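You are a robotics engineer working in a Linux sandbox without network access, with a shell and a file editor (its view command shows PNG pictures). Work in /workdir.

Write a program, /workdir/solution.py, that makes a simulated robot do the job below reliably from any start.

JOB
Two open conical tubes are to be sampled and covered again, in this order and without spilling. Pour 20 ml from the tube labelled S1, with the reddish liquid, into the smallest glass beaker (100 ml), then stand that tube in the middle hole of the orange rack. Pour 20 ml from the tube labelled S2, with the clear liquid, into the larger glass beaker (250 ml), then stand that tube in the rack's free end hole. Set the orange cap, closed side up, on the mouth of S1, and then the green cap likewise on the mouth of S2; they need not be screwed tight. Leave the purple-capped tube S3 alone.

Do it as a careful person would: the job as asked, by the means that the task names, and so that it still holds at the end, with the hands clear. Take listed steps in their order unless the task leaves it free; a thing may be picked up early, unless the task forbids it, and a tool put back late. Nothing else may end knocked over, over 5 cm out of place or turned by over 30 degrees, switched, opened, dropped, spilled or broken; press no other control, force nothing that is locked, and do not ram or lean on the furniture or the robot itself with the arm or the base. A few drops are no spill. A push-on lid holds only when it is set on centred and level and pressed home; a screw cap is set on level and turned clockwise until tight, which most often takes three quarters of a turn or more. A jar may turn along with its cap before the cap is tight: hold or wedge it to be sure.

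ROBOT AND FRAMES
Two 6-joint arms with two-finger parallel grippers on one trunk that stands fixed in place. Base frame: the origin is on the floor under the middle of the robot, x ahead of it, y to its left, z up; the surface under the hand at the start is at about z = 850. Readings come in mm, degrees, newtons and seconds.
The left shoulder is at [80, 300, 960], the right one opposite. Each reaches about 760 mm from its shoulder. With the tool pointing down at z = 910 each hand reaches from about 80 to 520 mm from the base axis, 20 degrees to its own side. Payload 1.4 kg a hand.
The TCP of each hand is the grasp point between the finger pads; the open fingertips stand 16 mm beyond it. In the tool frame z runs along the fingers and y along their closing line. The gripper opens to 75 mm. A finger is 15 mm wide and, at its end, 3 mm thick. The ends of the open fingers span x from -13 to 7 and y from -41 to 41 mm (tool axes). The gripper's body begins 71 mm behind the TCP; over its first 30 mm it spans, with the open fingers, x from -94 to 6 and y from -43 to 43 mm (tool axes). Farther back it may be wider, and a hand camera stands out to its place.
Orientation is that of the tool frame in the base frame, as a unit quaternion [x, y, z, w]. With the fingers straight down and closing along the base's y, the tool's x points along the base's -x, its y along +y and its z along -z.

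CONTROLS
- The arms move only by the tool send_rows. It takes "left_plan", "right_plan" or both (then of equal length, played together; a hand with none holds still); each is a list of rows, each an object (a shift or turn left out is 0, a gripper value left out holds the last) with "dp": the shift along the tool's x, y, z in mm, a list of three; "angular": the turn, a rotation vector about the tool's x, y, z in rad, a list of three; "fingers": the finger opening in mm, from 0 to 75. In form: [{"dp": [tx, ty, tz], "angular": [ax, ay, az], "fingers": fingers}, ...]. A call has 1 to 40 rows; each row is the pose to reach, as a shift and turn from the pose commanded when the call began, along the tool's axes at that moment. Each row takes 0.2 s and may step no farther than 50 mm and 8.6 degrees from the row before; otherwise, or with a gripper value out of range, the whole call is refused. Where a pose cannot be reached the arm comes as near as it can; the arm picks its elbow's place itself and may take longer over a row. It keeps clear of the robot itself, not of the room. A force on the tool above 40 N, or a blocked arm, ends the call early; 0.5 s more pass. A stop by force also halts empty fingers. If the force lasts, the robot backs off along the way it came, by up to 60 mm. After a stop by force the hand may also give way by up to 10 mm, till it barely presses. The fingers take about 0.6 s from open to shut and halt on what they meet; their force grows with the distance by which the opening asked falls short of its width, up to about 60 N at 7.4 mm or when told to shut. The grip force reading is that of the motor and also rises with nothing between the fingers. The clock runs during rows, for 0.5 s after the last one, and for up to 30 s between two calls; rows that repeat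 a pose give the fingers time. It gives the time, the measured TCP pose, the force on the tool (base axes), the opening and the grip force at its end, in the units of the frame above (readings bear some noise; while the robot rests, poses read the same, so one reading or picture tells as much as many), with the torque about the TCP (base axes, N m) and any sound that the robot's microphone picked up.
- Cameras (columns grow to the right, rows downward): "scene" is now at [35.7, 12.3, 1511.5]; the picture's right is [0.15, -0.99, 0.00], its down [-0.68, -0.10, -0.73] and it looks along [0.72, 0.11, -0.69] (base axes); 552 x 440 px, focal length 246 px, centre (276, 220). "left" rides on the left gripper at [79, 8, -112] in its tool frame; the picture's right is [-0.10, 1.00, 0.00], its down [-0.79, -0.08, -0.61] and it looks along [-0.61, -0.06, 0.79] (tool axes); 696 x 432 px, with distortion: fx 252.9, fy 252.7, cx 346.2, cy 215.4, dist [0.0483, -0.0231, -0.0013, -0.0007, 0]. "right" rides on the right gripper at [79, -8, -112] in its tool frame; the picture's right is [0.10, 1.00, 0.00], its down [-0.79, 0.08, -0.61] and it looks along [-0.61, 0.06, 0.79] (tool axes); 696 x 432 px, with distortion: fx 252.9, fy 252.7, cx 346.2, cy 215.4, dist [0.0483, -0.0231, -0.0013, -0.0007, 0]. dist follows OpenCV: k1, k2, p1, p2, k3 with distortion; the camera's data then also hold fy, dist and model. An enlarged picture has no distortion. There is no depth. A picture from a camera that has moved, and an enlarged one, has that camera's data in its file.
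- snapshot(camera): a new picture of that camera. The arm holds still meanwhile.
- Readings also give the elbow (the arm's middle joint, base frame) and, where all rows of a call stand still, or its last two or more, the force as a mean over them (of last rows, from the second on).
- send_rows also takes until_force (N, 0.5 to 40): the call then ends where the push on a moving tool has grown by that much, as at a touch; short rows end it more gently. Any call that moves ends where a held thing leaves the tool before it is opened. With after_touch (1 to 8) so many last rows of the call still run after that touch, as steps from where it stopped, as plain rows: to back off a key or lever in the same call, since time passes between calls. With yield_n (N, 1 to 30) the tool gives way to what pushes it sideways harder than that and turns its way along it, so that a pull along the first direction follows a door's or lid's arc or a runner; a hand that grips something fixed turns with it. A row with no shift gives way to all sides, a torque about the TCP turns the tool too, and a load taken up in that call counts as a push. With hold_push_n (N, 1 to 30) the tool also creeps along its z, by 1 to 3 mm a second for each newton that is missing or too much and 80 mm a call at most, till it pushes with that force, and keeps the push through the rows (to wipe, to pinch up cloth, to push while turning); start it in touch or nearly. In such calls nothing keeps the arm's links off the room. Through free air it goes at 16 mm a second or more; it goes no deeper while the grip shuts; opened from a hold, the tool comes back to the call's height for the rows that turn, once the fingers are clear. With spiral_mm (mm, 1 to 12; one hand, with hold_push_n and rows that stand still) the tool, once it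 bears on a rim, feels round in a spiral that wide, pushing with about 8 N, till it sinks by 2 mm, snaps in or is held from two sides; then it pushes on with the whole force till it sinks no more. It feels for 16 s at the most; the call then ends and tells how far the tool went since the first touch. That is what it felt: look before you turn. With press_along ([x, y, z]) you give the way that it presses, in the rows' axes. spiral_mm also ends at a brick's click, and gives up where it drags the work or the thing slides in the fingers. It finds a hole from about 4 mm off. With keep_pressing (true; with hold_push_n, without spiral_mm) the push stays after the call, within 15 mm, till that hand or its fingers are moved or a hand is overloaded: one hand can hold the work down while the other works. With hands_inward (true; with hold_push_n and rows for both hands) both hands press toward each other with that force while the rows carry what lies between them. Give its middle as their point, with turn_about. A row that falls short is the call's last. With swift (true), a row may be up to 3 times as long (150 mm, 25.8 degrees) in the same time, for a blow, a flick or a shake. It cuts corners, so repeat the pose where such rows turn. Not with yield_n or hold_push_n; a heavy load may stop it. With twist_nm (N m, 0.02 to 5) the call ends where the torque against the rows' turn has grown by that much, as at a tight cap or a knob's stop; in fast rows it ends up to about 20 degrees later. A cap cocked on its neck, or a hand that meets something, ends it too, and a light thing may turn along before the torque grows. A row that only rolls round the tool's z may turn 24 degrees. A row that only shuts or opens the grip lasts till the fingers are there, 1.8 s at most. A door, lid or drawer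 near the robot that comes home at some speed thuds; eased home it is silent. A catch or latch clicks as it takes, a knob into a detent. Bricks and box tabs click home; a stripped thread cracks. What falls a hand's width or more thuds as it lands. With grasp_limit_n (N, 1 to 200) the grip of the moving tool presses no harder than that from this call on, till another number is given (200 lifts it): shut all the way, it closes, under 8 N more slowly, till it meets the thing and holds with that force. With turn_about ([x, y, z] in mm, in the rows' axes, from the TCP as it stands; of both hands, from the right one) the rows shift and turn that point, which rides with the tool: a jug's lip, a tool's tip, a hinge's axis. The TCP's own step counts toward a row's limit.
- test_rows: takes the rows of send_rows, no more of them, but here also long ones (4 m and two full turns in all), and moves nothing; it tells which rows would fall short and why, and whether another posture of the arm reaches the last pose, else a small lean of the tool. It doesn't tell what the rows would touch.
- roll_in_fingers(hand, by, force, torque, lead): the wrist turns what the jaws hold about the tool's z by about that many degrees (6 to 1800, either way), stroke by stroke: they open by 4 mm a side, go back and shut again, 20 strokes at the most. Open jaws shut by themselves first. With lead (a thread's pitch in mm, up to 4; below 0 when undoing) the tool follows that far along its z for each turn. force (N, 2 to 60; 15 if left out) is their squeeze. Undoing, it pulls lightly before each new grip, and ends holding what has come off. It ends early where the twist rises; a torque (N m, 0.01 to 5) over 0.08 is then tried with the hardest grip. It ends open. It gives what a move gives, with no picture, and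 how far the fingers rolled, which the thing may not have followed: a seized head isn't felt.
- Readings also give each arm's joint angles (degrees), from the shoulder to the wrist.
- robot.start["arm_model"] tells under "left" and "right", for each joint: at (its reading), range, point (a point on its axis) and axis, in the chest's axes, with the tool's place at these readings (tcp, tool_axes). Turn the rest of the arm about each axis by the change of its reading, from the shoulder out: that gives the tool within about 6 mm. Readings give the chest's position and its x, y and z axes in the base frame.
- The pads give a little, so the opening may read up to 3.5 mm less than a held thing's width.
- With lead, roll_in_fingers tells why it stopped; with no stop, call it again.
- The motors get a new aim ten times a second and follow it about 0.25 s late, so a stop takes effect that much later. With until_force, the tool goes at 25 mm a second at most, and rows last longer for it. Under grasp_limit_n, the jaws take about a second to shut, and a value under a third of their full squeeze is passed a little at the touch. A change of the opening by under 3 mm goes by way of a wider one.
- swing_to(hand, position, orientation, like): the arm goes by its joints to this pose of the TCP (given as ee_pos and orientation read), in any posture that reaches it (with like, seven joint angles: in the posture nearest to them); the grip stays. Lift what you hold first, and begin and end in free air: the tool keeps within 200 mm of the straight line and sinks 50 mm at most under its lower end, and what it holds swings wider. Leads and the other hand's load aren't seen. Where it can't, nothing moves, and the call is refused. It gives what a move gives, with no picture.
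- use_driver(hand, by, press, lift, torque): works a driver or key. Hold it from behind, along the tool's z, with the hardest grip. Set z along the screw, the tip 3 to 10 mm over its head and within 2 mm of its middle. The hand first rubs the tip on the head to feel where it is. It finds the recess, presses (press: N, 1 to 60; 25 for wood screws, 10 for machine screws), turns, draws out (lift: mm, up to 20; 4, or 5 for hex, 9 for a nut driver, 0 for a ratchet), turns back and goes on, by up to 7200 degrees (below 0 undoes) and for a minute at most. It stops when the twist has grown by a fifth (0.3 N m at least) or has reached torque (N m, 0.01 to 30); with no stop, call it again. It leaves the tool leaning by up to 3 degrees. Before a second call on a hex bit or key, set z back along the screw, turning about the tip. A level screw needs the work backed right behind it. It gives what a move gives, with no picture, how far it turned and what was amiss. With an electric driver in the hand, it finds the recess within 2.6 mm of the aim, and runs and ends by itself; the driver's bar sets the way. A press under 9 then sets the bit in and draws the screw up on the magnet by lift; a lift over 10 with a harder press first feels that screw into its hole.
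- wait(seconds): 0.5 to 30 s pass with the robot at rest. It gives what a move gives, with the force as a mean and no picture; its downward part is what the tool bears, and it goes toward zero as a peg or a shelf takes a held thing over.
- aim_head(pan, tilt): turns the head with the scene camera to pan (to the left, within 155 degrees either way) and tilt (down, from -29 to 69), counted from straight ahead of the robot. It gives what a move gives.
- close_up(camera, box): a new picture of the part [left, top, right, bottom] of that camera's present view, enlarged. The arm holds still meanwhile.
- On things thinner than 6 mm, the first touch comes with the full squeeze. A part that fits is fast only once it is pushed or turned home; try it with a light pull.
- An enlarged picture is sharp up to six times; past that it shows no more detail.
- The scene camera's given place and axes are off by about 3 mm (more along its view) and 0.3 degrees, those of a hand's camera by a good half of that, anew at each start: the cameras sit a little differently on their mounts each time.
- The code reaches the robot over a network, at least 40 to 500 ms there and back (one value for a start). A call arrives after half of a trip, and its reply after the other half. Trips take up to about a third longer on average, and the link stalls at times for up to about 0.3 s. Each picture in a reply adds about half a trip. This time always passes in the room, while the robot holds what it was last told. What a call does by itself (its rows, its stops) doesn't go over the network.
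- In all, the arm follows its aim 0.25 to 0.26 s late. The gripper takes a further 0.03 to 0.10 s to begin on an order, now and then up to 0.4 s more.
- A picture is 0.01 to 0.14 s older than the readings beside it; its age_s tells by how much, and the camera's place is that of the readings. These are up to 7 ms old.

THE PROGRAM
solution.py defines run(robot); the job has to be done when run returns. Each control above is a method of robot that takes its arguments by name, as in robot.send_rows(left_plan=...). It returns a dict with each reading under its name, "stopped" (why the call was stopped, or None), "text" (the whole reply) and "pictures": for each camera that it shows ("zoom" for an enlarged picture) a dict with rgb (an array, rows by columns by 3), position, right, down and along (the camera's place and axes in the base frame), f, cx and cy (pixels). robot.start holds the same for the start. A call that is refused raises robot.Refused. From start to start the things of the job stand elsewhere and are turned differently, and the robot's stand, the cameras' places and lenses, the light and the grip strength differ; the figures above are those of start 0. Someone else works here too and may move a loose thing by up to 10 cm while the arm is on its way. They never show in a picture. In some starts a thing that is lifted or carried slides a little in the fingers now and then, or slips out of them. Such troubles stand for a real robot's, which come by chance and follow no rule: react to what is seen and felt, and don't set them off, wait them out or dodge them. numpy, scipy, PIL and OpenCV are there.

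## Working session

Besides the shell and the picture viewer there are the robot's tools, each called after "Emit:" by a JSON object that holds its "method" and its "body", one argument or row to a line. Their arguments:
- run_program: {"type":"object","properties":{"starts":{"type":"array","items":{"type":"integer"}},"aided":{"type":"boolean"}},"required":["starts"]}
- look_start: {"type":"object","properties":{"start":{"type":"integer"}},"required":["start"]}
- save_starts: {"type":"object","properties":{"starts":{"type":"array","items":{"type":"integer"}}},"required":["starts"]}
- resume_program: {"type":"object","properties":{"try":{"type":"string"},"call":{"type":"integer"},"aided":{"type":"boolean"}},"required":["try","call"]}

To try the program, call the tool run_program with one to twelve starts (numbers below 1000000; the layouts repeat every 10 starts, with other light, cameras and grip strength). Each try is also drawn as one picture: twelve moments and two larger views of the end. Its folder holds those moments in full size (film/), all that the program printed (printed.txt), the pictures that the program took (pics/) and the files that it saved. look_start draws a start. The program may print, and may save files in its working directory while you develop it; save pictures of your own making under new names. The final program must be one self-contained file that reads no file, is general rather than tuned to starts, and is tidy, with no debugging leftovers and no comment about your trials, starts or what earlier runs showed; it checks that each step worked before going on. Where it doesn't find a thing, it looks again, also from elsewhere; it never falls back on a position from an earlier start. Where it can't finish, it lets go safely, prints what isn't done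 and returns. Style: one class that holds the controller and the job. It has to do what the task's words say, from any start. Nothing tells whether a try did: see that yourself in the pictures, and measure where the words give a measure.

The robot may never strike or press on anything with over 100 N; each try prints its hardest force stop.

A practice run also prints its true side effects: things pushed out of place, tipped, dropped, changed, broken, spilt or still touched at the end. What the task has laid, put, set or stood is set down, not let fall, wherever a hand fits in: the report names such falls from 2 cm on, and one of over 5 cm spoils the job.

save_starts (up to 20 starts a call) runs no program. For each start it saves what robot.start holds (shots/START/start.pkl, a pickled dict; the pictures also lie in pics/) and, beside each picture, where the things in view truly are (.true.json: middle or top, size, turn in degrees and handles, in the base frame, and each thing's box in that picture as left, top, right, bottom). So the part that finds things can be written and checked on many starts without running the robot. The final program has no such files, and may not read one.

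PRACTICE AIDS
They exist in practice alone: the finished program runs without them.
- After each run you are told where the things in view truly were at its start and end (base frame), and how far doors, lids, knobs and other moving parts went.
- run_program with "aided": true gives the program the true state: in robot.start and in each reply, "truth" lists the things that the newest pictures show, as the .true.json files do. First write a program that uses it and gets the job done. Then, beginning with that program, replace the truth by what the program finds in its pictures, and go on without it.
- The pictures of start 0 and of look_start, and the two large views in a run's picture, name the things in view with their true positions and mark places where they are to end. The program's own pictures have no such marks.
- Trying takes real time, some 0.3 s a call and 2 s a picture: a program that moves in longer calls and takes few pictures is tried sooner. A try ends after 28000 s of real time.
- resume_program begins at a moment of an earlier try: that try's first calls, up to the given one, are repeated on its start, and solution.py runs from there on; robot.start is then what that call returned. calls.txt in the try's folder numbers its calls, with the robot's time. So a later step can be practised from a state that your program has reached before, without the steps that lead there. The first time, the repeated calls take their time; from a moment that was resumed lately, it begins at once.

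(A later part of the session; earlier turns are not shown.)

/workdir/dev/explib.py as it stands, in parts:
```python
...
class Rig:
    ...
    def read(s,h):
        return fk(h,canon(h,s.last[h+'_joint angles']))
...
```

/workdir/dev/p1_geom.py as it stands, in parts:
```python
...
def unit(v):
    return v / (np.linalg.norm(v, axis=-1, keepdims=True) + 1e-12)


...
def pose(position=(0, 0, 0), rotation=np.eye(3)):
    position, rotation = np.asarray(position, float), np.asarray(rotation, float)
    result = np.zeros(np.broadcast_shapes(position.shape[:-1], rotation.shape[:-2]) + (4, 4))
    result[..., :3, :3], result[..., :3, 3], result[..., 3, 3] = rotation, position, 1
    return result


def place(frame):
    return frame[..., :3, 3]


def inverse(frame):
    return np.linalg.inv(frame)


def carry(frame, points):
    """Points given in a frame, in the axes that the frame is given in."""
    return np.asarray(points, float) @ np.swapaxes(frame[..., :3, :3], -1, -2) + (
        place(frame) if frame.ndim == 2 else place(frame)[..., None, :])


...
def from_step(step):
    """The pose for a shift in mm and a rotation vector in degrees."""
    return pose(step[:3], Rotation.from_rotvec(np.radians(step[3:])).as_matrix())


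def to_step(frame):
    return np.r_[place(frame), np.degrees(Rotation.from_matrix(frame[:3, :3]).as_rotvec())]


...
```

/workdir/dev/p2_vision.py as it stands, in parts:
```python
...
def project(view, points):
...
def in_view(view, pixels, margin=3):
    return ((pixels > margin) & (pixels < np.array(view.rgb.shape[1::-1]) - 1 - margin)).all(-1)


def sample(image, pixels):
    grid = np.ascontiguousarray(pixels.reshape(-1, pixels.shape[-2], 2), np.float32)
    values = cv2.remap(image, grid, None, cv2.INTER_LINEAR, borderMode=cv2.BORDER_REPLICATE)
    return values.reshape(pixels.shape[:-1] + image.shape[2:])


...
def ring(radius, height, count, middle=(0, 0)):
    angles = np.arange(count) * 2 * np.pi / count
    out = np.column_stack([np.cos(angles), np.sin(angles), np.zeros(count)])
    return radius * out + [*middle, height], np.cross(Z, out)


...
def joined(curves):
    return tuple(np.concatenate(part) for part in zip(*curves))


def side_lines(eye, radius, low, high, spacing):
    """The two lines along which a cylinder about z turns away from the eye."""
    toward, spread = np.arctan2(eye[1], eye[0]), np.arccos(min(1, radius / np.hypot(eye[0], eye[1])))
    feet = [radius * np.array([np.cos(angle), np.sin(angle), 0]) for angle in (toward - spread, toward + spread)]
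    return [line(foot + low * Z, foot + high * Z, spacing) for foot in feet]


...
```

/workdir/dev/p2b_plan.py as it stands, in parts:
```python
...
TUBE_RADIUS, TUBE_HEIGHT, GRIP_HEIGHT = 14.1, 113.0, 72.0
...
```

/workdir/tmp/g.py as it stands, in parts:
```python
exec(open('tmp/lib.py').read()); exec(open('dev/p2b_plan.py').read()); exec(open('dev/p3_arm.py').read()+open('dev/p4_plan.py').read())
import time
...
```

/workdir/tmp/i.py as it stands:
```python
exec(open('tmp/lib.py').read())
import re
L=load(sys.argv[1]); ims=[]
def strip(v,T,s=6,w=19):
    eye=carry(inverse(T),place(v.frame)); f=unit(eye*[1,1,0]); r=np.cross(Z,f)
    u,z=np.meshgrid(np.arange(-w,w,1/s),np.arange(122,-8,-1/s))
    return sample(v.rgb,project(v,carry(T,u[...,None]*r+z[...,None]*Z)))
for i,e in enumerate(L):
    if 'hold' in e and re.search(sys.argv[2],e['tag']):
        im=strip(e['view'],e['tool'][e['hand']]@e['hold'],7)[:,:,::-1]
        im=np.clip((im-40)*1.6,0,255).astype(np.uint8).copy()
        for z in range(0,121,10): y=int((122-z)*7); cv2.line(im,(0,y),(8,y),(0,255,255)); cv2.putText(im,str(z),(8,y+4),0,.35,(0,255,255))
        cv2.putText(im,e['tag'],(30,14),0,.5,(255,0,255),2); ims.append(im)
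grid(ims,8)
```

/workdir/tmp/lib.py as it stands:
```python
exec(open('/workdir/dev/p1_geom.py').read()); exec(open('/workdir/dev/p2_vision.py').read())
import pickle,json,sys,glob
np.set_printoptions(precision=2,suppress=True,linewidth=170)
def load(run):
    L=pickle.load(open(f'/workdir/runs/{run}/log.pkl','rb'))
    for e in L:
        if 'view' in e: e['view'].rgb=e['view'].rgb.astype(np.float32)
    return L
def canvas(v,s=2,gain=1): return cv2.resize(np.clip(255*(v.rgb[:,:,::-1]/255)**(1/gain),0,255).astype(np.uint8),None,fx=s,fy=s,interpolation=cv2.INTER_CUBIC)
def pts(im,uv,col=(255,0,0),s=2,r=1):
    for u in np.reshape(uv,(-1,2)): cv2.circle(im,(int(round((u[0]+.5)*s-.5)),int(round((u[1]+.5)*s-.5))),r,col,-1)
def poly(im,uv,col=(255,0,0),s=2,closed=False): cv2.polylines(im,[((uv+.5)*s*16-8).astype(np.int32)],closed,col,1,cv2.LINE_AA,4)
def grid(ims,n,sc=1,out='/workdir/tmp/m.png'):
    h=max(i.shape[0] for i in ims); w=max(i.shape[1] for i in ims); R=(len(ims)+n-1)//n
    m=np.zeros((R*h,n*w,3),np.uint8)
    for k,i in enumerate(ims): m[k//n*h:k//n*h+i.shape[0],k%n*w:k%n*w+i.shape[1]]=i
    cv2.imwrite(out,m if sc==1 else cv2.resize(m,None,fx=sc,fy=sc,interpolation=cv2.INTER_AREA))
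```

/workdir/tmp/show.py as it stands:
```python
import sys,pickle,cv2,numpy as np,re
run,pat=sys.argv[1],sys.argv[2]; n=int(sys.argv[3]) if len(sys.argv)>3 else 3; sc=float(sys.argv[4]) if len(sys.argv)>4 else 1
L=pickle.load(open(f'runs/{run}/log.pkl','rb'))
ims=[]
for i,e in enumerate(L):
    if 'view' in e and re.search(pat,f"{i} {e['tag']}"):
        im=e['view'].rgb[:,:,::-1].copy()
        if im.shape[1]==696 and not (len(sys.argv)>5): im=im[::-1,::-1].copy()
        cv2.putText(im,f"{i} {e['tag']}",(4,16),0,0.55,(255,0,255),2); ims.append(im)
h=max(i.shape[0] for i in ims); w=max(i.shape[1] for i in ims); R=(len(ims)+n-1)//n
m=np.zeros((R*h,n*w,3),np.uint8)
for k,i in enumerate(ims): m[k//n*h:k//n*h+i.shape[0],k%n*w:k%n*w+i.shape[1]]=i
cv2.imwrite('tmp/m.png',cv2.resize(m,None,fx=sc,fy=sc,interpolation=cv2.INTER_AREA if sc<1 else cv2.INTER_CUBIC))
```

View /workdir/tmp/m.png

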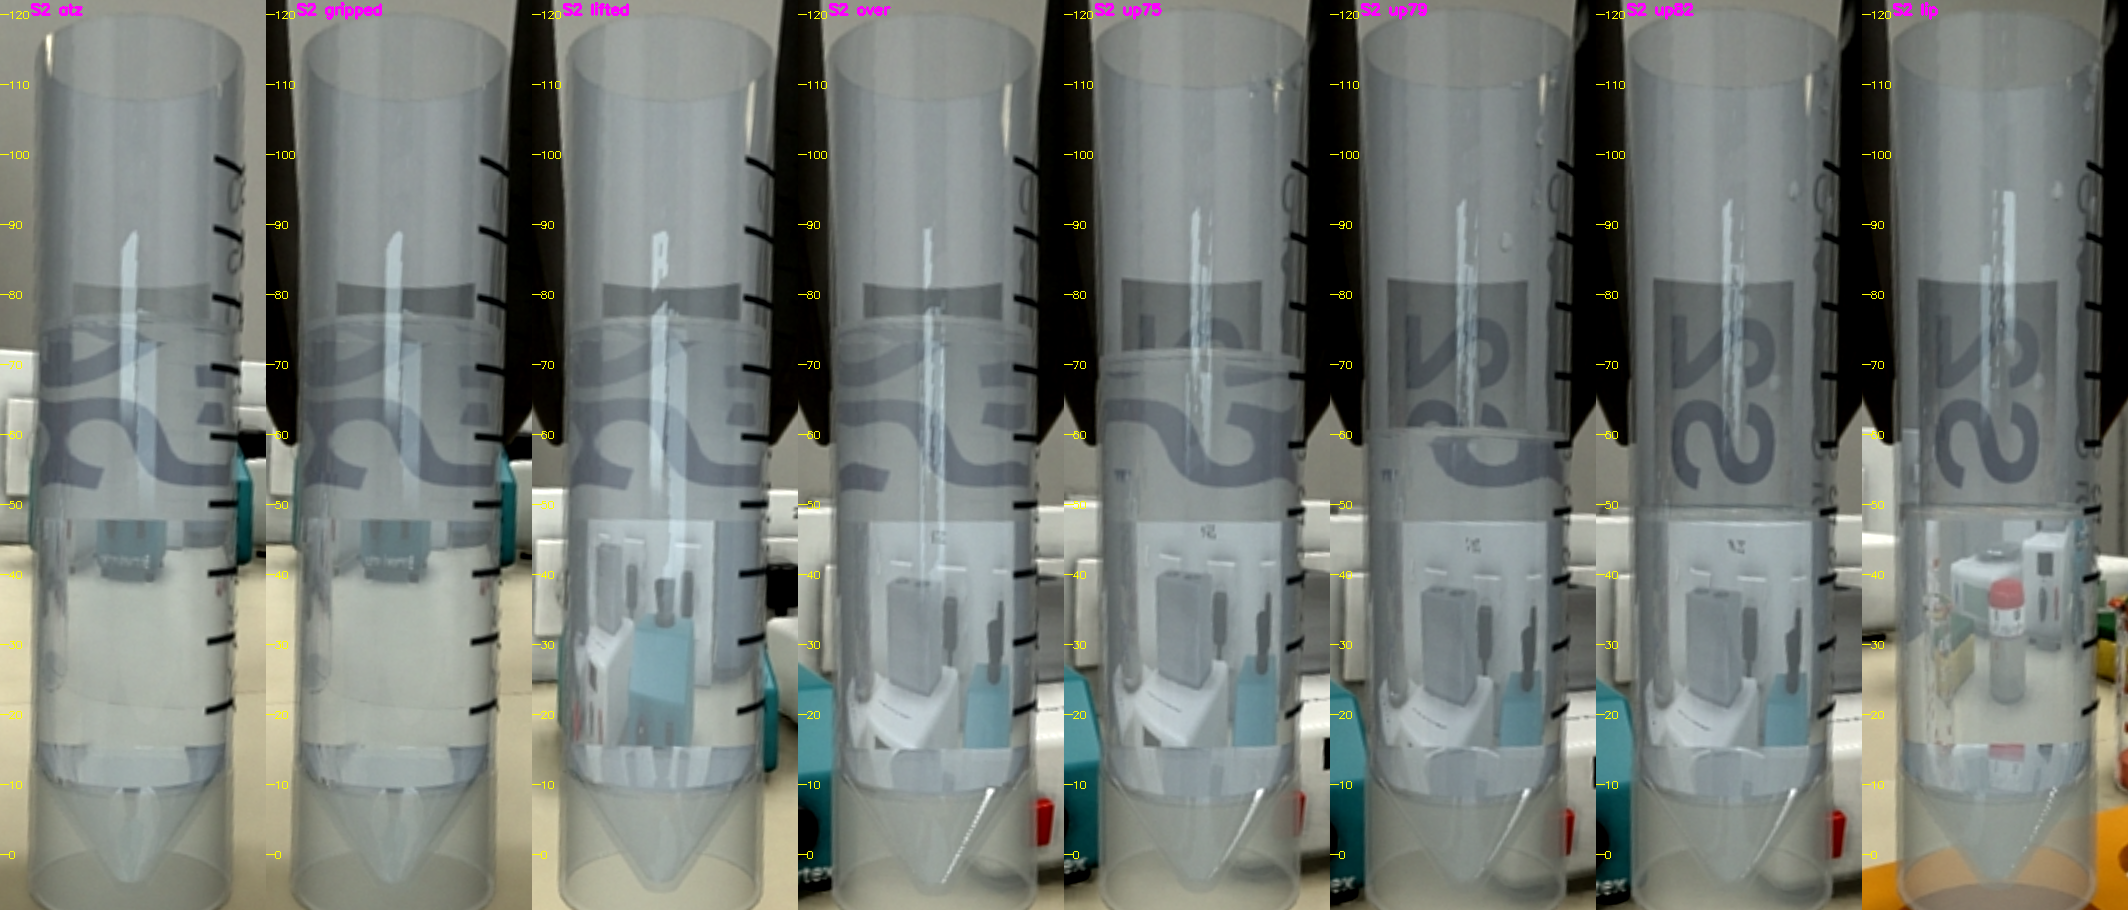

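```bash
cd /workdir && python tmp/i.py 009_start7 '(S1 (gripped|up75|up79|up82)|S2 (56|75w|79|82))$'
```

```text
(no output)
```

View /workdir/tmp/m.png

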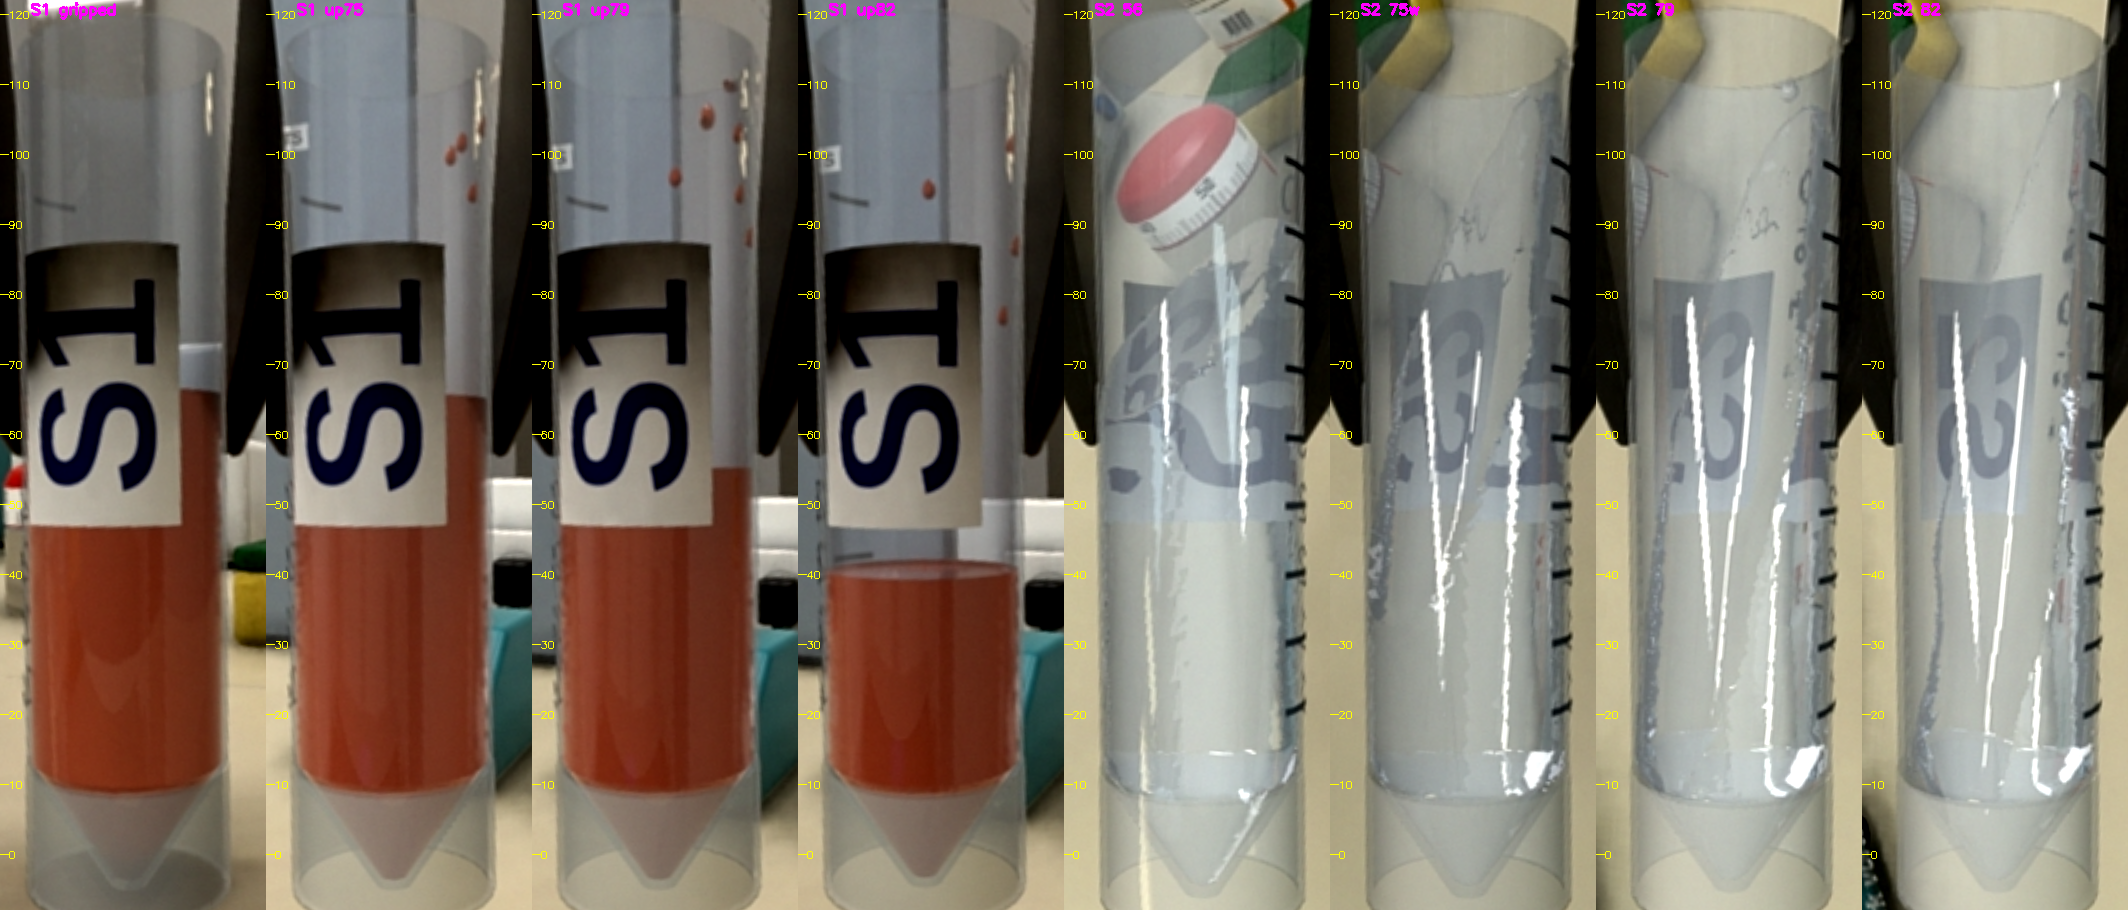

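```bash
cd /workdir
cat > tmp/j.py <<'EOF'
import json,numpy as np
for st in range(20):
    T=json.load(open(f'shots/{st}/pics/000_scene.true.json'))['things']
    tb=sorted([t for t in T if t['name']=='sample tube' and t['centre'][2]<908],key=lambda t:t['centre'][1])
    s=''
    for t,sd in zip(tb,(-1,1)):
        b=np.degrees(np.arctan2(t['centre'][1]-300*sd,t['centre'][0]-60)); s+=f"  {t['centre'][:2]} yaw {t['yaw']} rel-to-camera {((t['yaw']-b)%360-180):.0f}"
    print(st,s)
EOF
python tmp/j.py
```

```text
0   [608.0, -211.0] yaw -131.0 rel-to-camera 40  [548.0, 138.0] yaw -178.0 rel-to-camera 20
1   [504.0, -146.0] yaw -13.0 rel-to-camera 148  [623.0, 158.0] yaw 54.0 rel-to-camera -112
2   [599.0, -274.0] yaw -150.0 rel-to-camera 27  [463.0, 99.0] yaw 27.0 rel-to-camera -126
3   [509.0, -277.0] yaw 148.0 rel-to-camera -35  [594.0, 124.0] yaw 96.0 rel-to-camera -66
4   [563.0, -251.0] yaw -30.0 rel-to-camera 144  [496.0, 83.0] yaw -119.0 rel-to-camera 87
5   [488.0, -225.0] yaw 49.0 rel-to-camera -141  [642.0, 151.0] yaw -173.0 rel-to-camera 21
6   [483.0, -123.0] yaw -26.0 rel-to-camera 131  [530.0, 113.0] yaw 170.0 rel-to-camera 12
7   [531.0, -212.0] yaw 173.0 rel-to-camera -18  [541.0, 204.0] yaw -24.0 rel-to-camera 167
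8   [606.0, -105.0] yaw -58.0 rel-to-camera 102  [545.0, 182.0] yaw 98.0 rel-to-camera -68
9   [525.0, -283.0] yaw 69.0 rel-to-camera -113  [636.0, 156.0] yaw 80.0 rel-to-camera -86
10   [608.0, -211.0] yaw -131.0 rel-to-camera 40  [548.0, 138.0] yaw -178.0 rel-to-camera 20
11   [504.0, -146.0] yaw -13.0 rel-to-camera 148  [623.0, 158.0] yaw 54.0 rel-to-camera -112
12   [599.0, -274.0] yaw -150.0 rel-to-camera 27  [463.0, 99.0] yaw 27.0 rel-to-camera -126
13   [509.0, -277.0] yaw 148.0 rel-to-camera -35  [594.0, 124.0] yaw 96.0 rel-to-camera -66
14   [563.0, -251.0] yaw -30.0 rel-to-camera 144  [496.0, 83.0] yaw -119.0 rel-to-camera 87
15   [488.0, -225.0] yaw 49.0 rel-to-camera -141  [642.0, 151.0] yaw -173.0 rel-to-camera 21
16   [483.0, -123.0] yaw -26.0 rel-to-camera 131  [530.0, 113.0] yaw 170.0 rel-to-camera 12
17   [531.0, -212.0] yaw 173.0 rel-to-camera -18  [541.0, 204.0] yaw -24.0 rel-to-camera 167
18   [606.0, -105.0] yaw -58.0 rel-to-camera 102  [545.0, 182.0] yaw 98.0 rel-to-camera -68
19   [525.0, -283.0] yaw 69.0 rel-to-camera -113  [636.0, 156.0] yaw 80.0 rel-to-camera -86
```

```bash
cd /workdir && python tmp/show.py 009_start7 '(survey|see S1|see S2|see small|see large|S1 56 scene|S2 56 scene|S2 56 wide)' 3 1
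```

```text
(no output)
```

View /workdir/tmp/m.png

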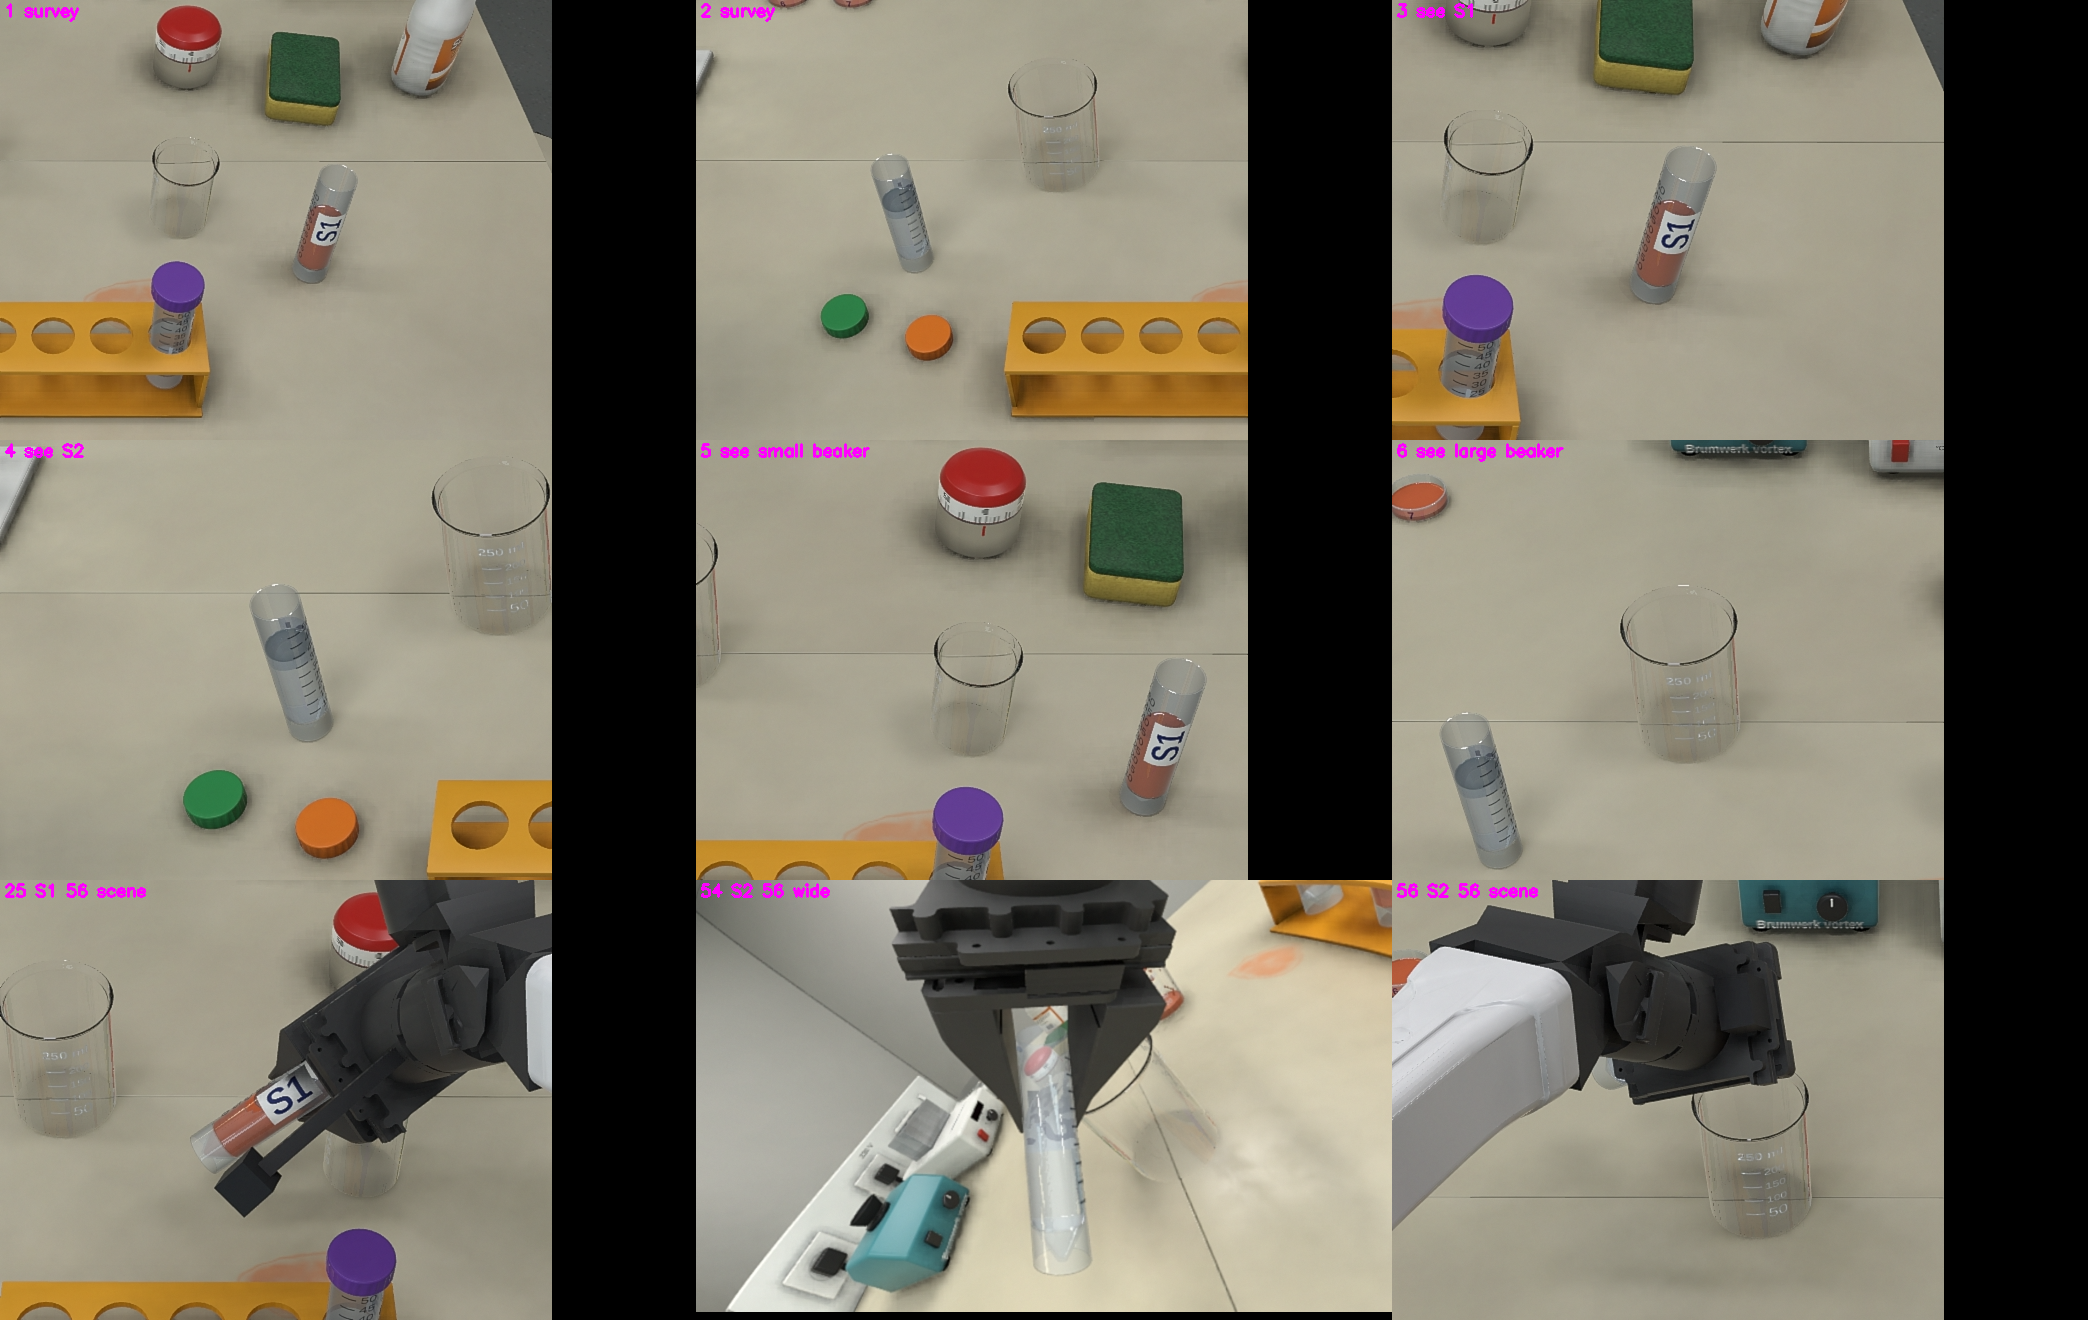

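```bash
cd /workdir
cat > tmp/k.py <<'EOF'
exec(open('tmp/lib.py').read())
L=load('009_start7'); ims=[]
for i,e in enumerate(L):
    if e['tag'] in ('S1 holez','S2 holez','S1 75w','S2 75w'):
        v=e['view']; T=e['tool'][e['hand']]@e['hold']
        for z in (8,104):
            c=project(v,carry(T,[0,0,z])).astype(int); im=cv2.getRectSubPix(v.rgb,(130,120),(float(c[0]),float(c[1])))[::-1,::-1,::-1]
            ims.append(cv2.resize(np.clip((im-50)*1.6,0,255).astype(np.uint8),None,fx=3.6,fy=3.6,interpolation=cv2.INTER_CUBIC))
grid(ims,4)
EOF
python tmp/k.py
```

```text
(no output)
```

View /workdir/tmp/m.png

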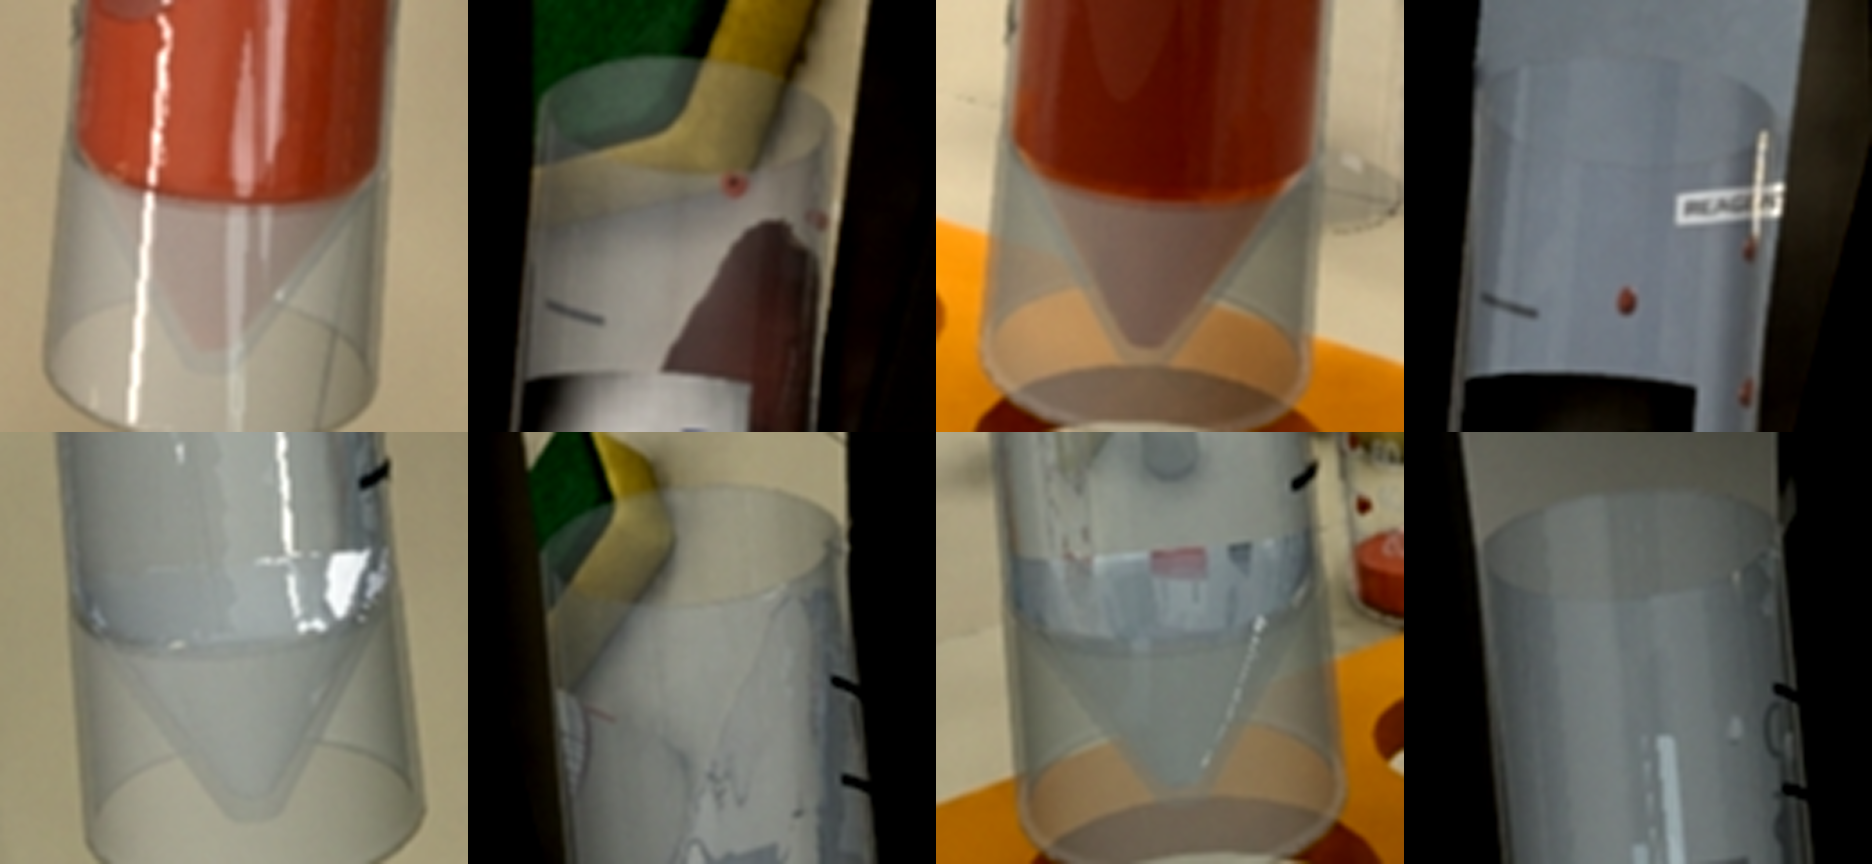

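```bash
cd /workdir && cat > dev/p2c_glass.py <<'EOF'


# ---------------------------------------------------------------- finding round things

def round_edges(eye, radius, rings, sides):
    """Points, tangents and outward directions on rings (height, sign, count) and on a side's span of heights."""
    parts = [(*ring(radius, height, count), np.tile(sign * Z, (count, 1))) for height, sign, count in rings]
    return joined(parts + [(points, along, points * [1, 1, 0]) for points, along in side_lines(eye, radius, *sides)])


def bluer_inside(inside, _on, outside):
    return (inside - outside) @ np.array([-1, 0, 1], np.float32) / 0.04


def darker_on(inside, on, outside):
    return (np.minimum(inside, outside) - on).mean(-1) / 0.03


def tube_shape(low=1.0, high=TUBE_HEIGHT - 1, foot=True):
    rings = [(TUBE_HEIGHT, 1, 40)] + [(0, -1, 40)] * foot
    return SimpleNamespace(edges=lambda eye: round_edges(eye, TUBE_RADIUS, rings, (low, high, 3)), contrast=bluer_inside)


def match(view, shape, frames, blur):
    """For each pose of a shape, how well its edges are borne out by the picture, from -1 to 1."""
    points, tangents, outward = shape.edges(carry(inverse(frames[len(frames) // 2]), place(view.frame)))
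    pixels, ahead, beyond = (project(view, carry(frames, points + 0.1 * way)) for way in (0, tangents, outward))
    normals = unit(ahead - pixels)[..., ::-1] * [1, -1]
    normals *= np.sign((normals * (beyond - pixels)).sum(-1, keepdims=True)) * 1.3 * blur
    image = np.log(cv2.GaussianBlur(view.rgb, (0, 0), blur) + 12)
    evidence = np.tanh(shape.contrast(*(sample(image, pixels + k * normals) for k in (-1, 0, 1))))
    return (evidence * in_view(view, pixels)).mean(-1)


def home_in(view, shape, frame, ways, reach):
    """Searches round a pose along some ways (steps of about 1 mm), coarsely first. Gives the best pose and its match."""
    pixels_per_mm = view.focal[0] / np.linalg.norm(place(frame) - place(view.frame))
    step = max(reach / {2: 20, 3: 6}.get(len(ways), 3), 1 / pixels_per_mm)
    while True:
        offsets = np.arange(-round(reach / step), round(reach / step) + 1) * step
        steps = np.stack(np.meshgrid(*[offsets] * len(ways)), -1).reshape(-1, len(ways)) @ np.array(ways, float)
        frames = frame @ pose(steps[:, :3], Rotation.from_rotvec(np.radians(steps[:, 3:])).as_matrix())
        scores = match(view, shape, frames, float(np.clip(0.5 * step * pixels_per_mm, 1.2, 5)))
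        frame = frames[scores.argmax()]
        if step < 0.1:
            return frame, scores.max()
        reach, step = step * (1.5 if len(ways) < 4 else 1), step / 2
EOF
cat > tmp/l.py <<'EOF'
exec(open('tmp/lib.py').read()); exec(open('dev/p2b_plan.py').read()); exec(open('dev/p2c_glass.py').read())
import re,time
L=load('009_start7'); ims=[]
r=np.radians(1)
for i,e in enumerate(L):
    if 'hold' in e and 'hand' in e and re.search('(atz|gripped|lifted|over|up75|up79|up82|holez|lip|75w)$',e['tag']):
        v=e['view']; T=e['tool'][e['hand']]@e['hold']; t=time.time()
        sh=tube_shape(1,55)
        ways=[(2.5,0,0,0,0,0),(0,1,0,0,0,0),(0,0,1,0,0,0),(-72*r*1.5,0,0,0,1.5,0),(0,56*r*.7,0,.7,0,0)]
        F,s=home_in(v,sh,T,ways,3)
        c=carry(F,[0,0,56.5]); tr=min([t for t in e['truth'] if t['name']=='sample tube'],key=lambda t:np.linalg.norm(c-t['centre']))
        print(e['tag'].ljust(11),round(s,2),to_step(inverse(T)@F),c-tr['centre'],np.degrees(np.arccos(F[2,2])).round(1),tr['tilt'],round(time.time()-t,1))
        if re.search('gripped|up79|lip',e['tag']):
            im=canvas(v,2,1.2); P=sh.edges(carry(inverse(F),place(v.frame)))[0]; pts(im,project(v,carry(F,P))); u=int(project(v,c)[0]*2); ims.append(im[::-1,u+160:u-160:-1])
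grid(ims,6)
EOF
python tmp/l.py
```

```text
S1 atz      0.36 [-6.19  0.5  -1.52 -0.7   0.94  0.  ] [-5.4   0.2  -1.04] 1.2 0 0.9
S1 gripped  0.34 [-6.48  0.68 -1.56 -0.13  1.03 -0.  ] [-5.4 -0.3 -1.2] 1.0 0 0.7
S1 lifted   0.22 [-6.57  0.29 -1.43 -0.09  1.12 -0.  ] [-5.1  -2.27 -0.86] 1.2 0 0.7
S1 over     0.18 [-6.3  -0.61 -1.69  2.71  1.03  0.02] [-2.97 -5.11 -0.65] 3.0 0 0.8
S1 75w      0.35 [-8.4   0.81 -0.81  0.26  3.66 -0.03] [-2.89 -0.86  1.5 ] 77.4 75 0.7
S1 up75     0.18 [-7.38 -0.74 -1.33  2.62  2.25 -0.03] [-2.45 -5.63 -1.11] 4.2 1 0.7
S1 up79     0.18 [-8.1  -0.61 -1.32  2.62  3.94 -0.03] [-1.85 -5.28  0.09] 4.8 0 0.8
S1 up82     0.16 [-7.03 -0.35 -1.35  2.75  2.72 -0.06] [-1.14 -5.    0.48] 3.9 1 0.7
S1 holez    0.28 [ 2.63  0.83 -4.53  1.31 -0.75 -0.03] [ 5.52  0.88 -2.44] 1.5 1 0.7
S1 lip      0.28 [ 2.64  1.3  -4.57  1.79 -1.12 -0.03] [ 5.21  1.49 -2.09] 2.0 1 0.8
S2 atz      0.44 [-3.81  1.06 -2.49  1.09 -1.22  0.02] [-4.92  0.96 -2.01] 1.6 0 0.7
S2 gripped  0.44 [-3.97  1.   -2.68  0.57 -1.31 -0.01] [-5.07  0.97 -2.86] 1.4 0 0.7
S2 lifted   0.4 [-7.54  0.39 -1.5   0.53  1.87 -0.  ] [-5.22  0.93 -0.61] 3.0 1 0.8
S2 over     0.34 [-14.74   3.67   0.07   2.32   7.31   0.04] [-5.04  3.29 -0.52] 8.1 1 0.7
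S2 75w      0.55 [-4.17 -0.67 -2.83 -1.01 -2.16 -0.02] [-2.18  1.75  1.3 ] 72.5 74 0.7
S2 up75     0.32 [ 4.6  -2.03  0.85 -1.18 -3.66  0.01] [ 4.01 -0.46  2.29] 3.4 3 0.8
S2 up79     0.34 [-1.92  2.13 -2.65  1.49 -4.22  0.01] [-2.84  2.11 -1.97] 4.4 3 0.7
S2 up82     0.35 [-2.63  1.81 -2.62  1.09 -3.66  0.02] [-2.82  2.31 -2.53] 3.8 3 0.7
S2 holez    0.53 [-2.62  0.23 -2.74  0.17 -3.28  0.  ] [-1.84  0.34  0.09] 3.1 3 0.8
S2 lip      0.52 [-2.51  0.3  -2.68  0.17 -3.37  0.01] [-2.5  -1.3   0.04] 3.5 3 0.7
```

View /workdir/tmp/m.png

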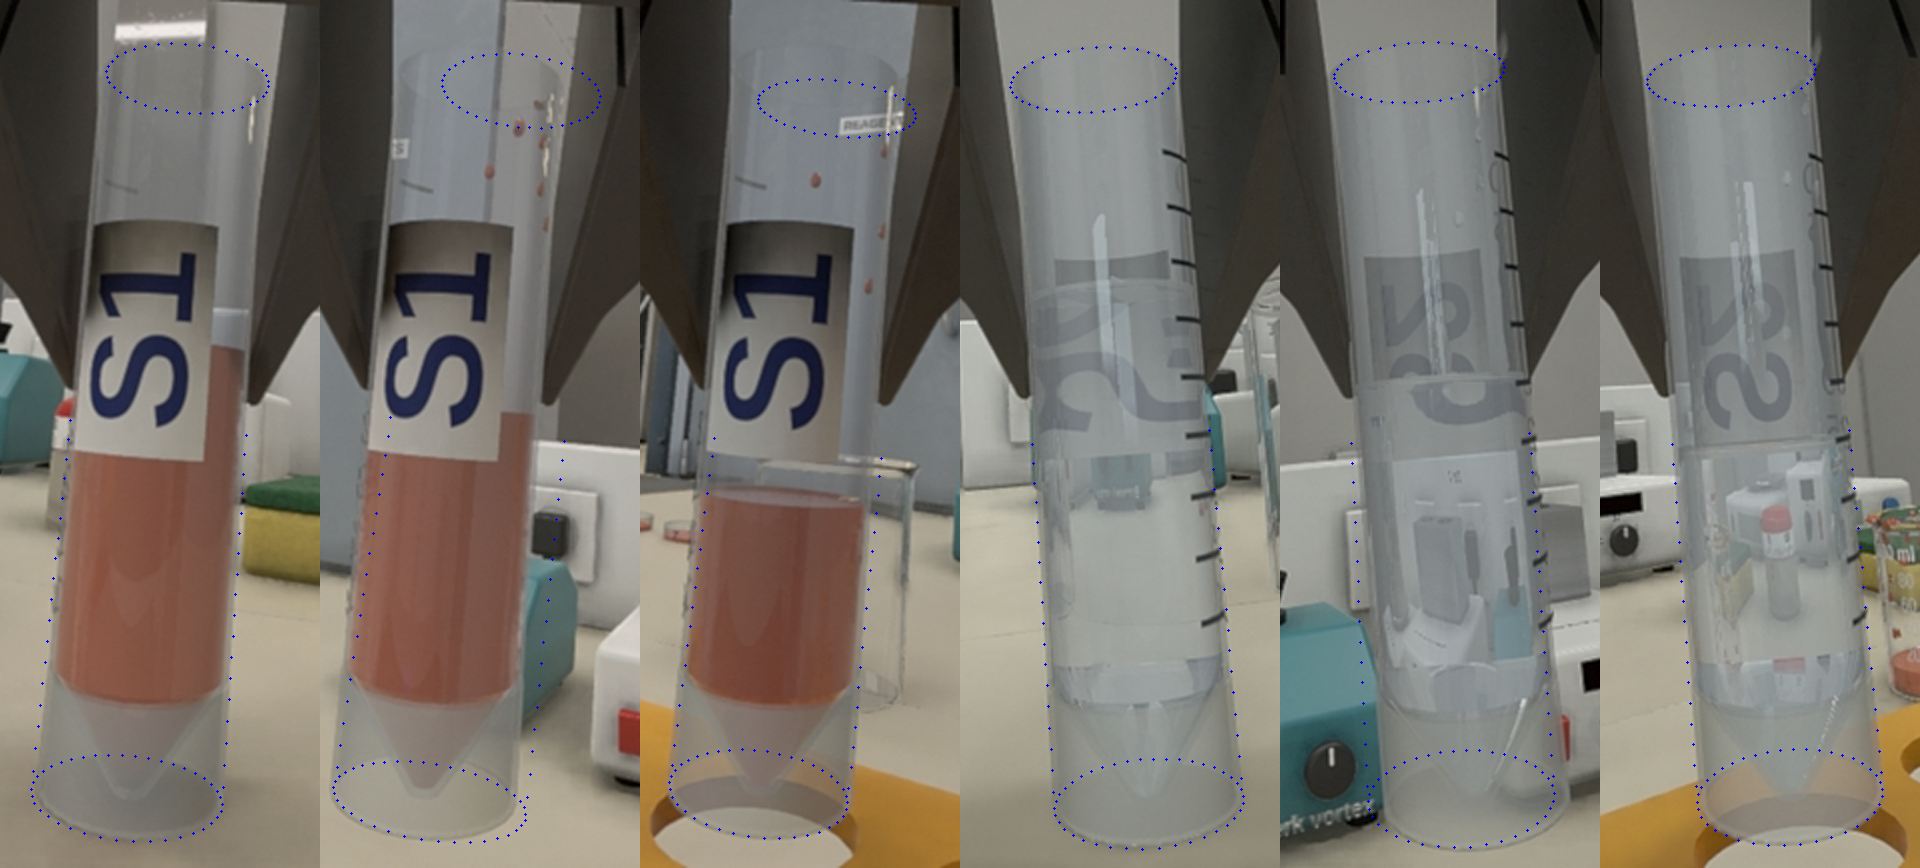

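```bash
cd /workdir && cat > tmp/l2.py <<'EOF'
exec(open('tmp/lib.py').read())
from scipy.optimize import minimize
L=load('009_start7'); ims=[]
def curves(eye,p):
    rt,rb,ri,zl,rs=p
    C=[]
    def arc(r,z,a0,a1,n):
        a=np.arctan2(eye[1],eye[0])+np.radians(np.linspace(a0,a1,n)); o=np.c_[np.cos(a),np.sin(a),0*a]; return r*o+z*Z,np.cross(Z,o)
    C+=[arc(rt,113,0,360,160),arc(rb,0,0,360,160),arc(ri,zl,-60,60,40)]
    C+=side_lines(eye,rs,1,15,14/20.01)+side_lines(eye,rs,17,55,38/60.01)+side_lines(eye,ri,18,40,22/40.01)
    return joined(C)
def score(v,im,F,p,g=1.0):
    P,Tn=curves(carry(inverse(F),place(v.frame)),p); a=project(v,carry(F,P)); b=project(v,carry(F,P+.1*Tn)); n=unit(b-a)[:,::-1]*[1,-1]*g
    d=(sample(im,(a+n)[None])-sample(im,(a-n)[None]))[0].reshape(-1,10,3).mean(1); m=np.linalg.norm(d,axis=1)
    return np.log1p(m/0.015).mean()
r=np.radians(1)
init={'S2 75w':[-4.2,-.7,-2.8,-1,-2.2],'S2 holez':[-2.6,.2,-2.7,.2,-3.3],'S2 lip':[-2.5,.3,-2.7,.2,-3.3],'S2 gripped':[-4,1,-2.7,.5,-1],'S1 75w':[-5,.8,-1.5,0,0],'S1 gripped':[-5,.7,-1.5,0,0],'S1 lip':[-5,.8,-1.5,0,0]}
rng=np.random.default_rng(0)
for e in L:
    if e['tag'] in init:
        v=e['view']; T=e['tool'][e['hand']]@e['hold']; im=np.log(cv2.GaussianBlur(v.rgb,(0,0),.9)+12)
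        x=np.r_[init[e['tag']],14,14.1,13.3,17,14.1]; f=lambda x:-score(v,im,T@from_step(np.r_[x[:5],0]),x[5:])
        sd=np.array([1.5,.4,.7,.4,1,.3,.3,.3,1,.3]); C=np.diag(sd**2)
        for it in range(30):
            xs=rng.multivariate_normal(x,C,120); fs=np.array([f(a) for a in xs]); el=xs[np.argsort(fs)[:18]]; C=.6*C+.4*((el-x).T@(el-x)/18); x=el.mean(0)
        F=T@from_step(np.r_[x[:5],0]); c=carry(F,[0,0,56.5]); tr=min([t for t in e['truth'] if t['name']=='sample tube'],key=lambda t:np.linalg.norm(c-t['centre']))
        print(e['tag'].ljust(11),round(-f(x),3),x,c-tr['centre'],np.degrees(np.arccos(F[2,2])).round(1),tr['tilt'])
        eye=carry(inverse(F),place(v.frame)); fw=unit(eye*[1,1,0]); rr=np.cross(Z,fw); s=8
        u,z=np.meshgrid(np.arange(-18,18,1/s),np.arange(122,-9,-1/s)); a=sample(v.rgb,project(v,carry(F,u[...,None]*rr+z[...,None]*Z)))[:,:,::-1]
        a=np.clip((a-50)*1.7,0,255).astype(np.uint8).copy(); P=curves(eye,x[5:])[0][::5]; k=(eye@fw)/((eye-P)@fw); Q=eye+(P-eye)*k[:,None]
        for q in Q: cv2.circle(a,(int(round((q@rr+18)*s)),int(round((122-q[2])*s))),1,(255,0,0),-1)
        ims.append(a)
grid(ims,7)
EOF
python tmp/l2.py
```

```text
S1 gripped  2.275 [-5.71  0.72 -1.59 -0.09 -0.57 15.56 13.12 12.59 16.5  13.22] [-6.2  -0.45 -1.23] 0.7 0
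S1 75w      2.442 [-2.79  1.1  -2.01 -0.34 -1.79 14.25 14.25 13.51 16.62 13.68] [-2.01  0.27  1.67] 73.3 75
S1 lip      2.318 [-2.01  0.66 -2.8  -1.21  0.3  14.33 14.34 12.81 16.57 13.97] [ 1.3   2.29 -0.29] 1.3 1
S2 gripped  2.163 [-4.22  1.22 -2.5   0.86 -1.37 14.24 13.22 13.79 18.08 14.02] [-5.38  0.96 -2.68] 1.5 0
S2 75w      2.304 [-3.09 -0.53 -3.25 -0.48 -3.62 14.37 14.55 13.99 18.12 14.08] [-2.26  2.42  1.06] 72.1 74
S2 holez    2.252 [-2.96  0.   -2.81 -0.25 -3.21 14.35 13.9  13.68 17.91 13.82] [-1.98  0.64  0.04] 3.0 3
S2 lip      2.255 [-2.73 -0.01 -2.85 -0.23 -3.43 14.38 13.94 13.71 17.94 13.85] [-2.69 -1.08 -0.14] 3.6 3
```

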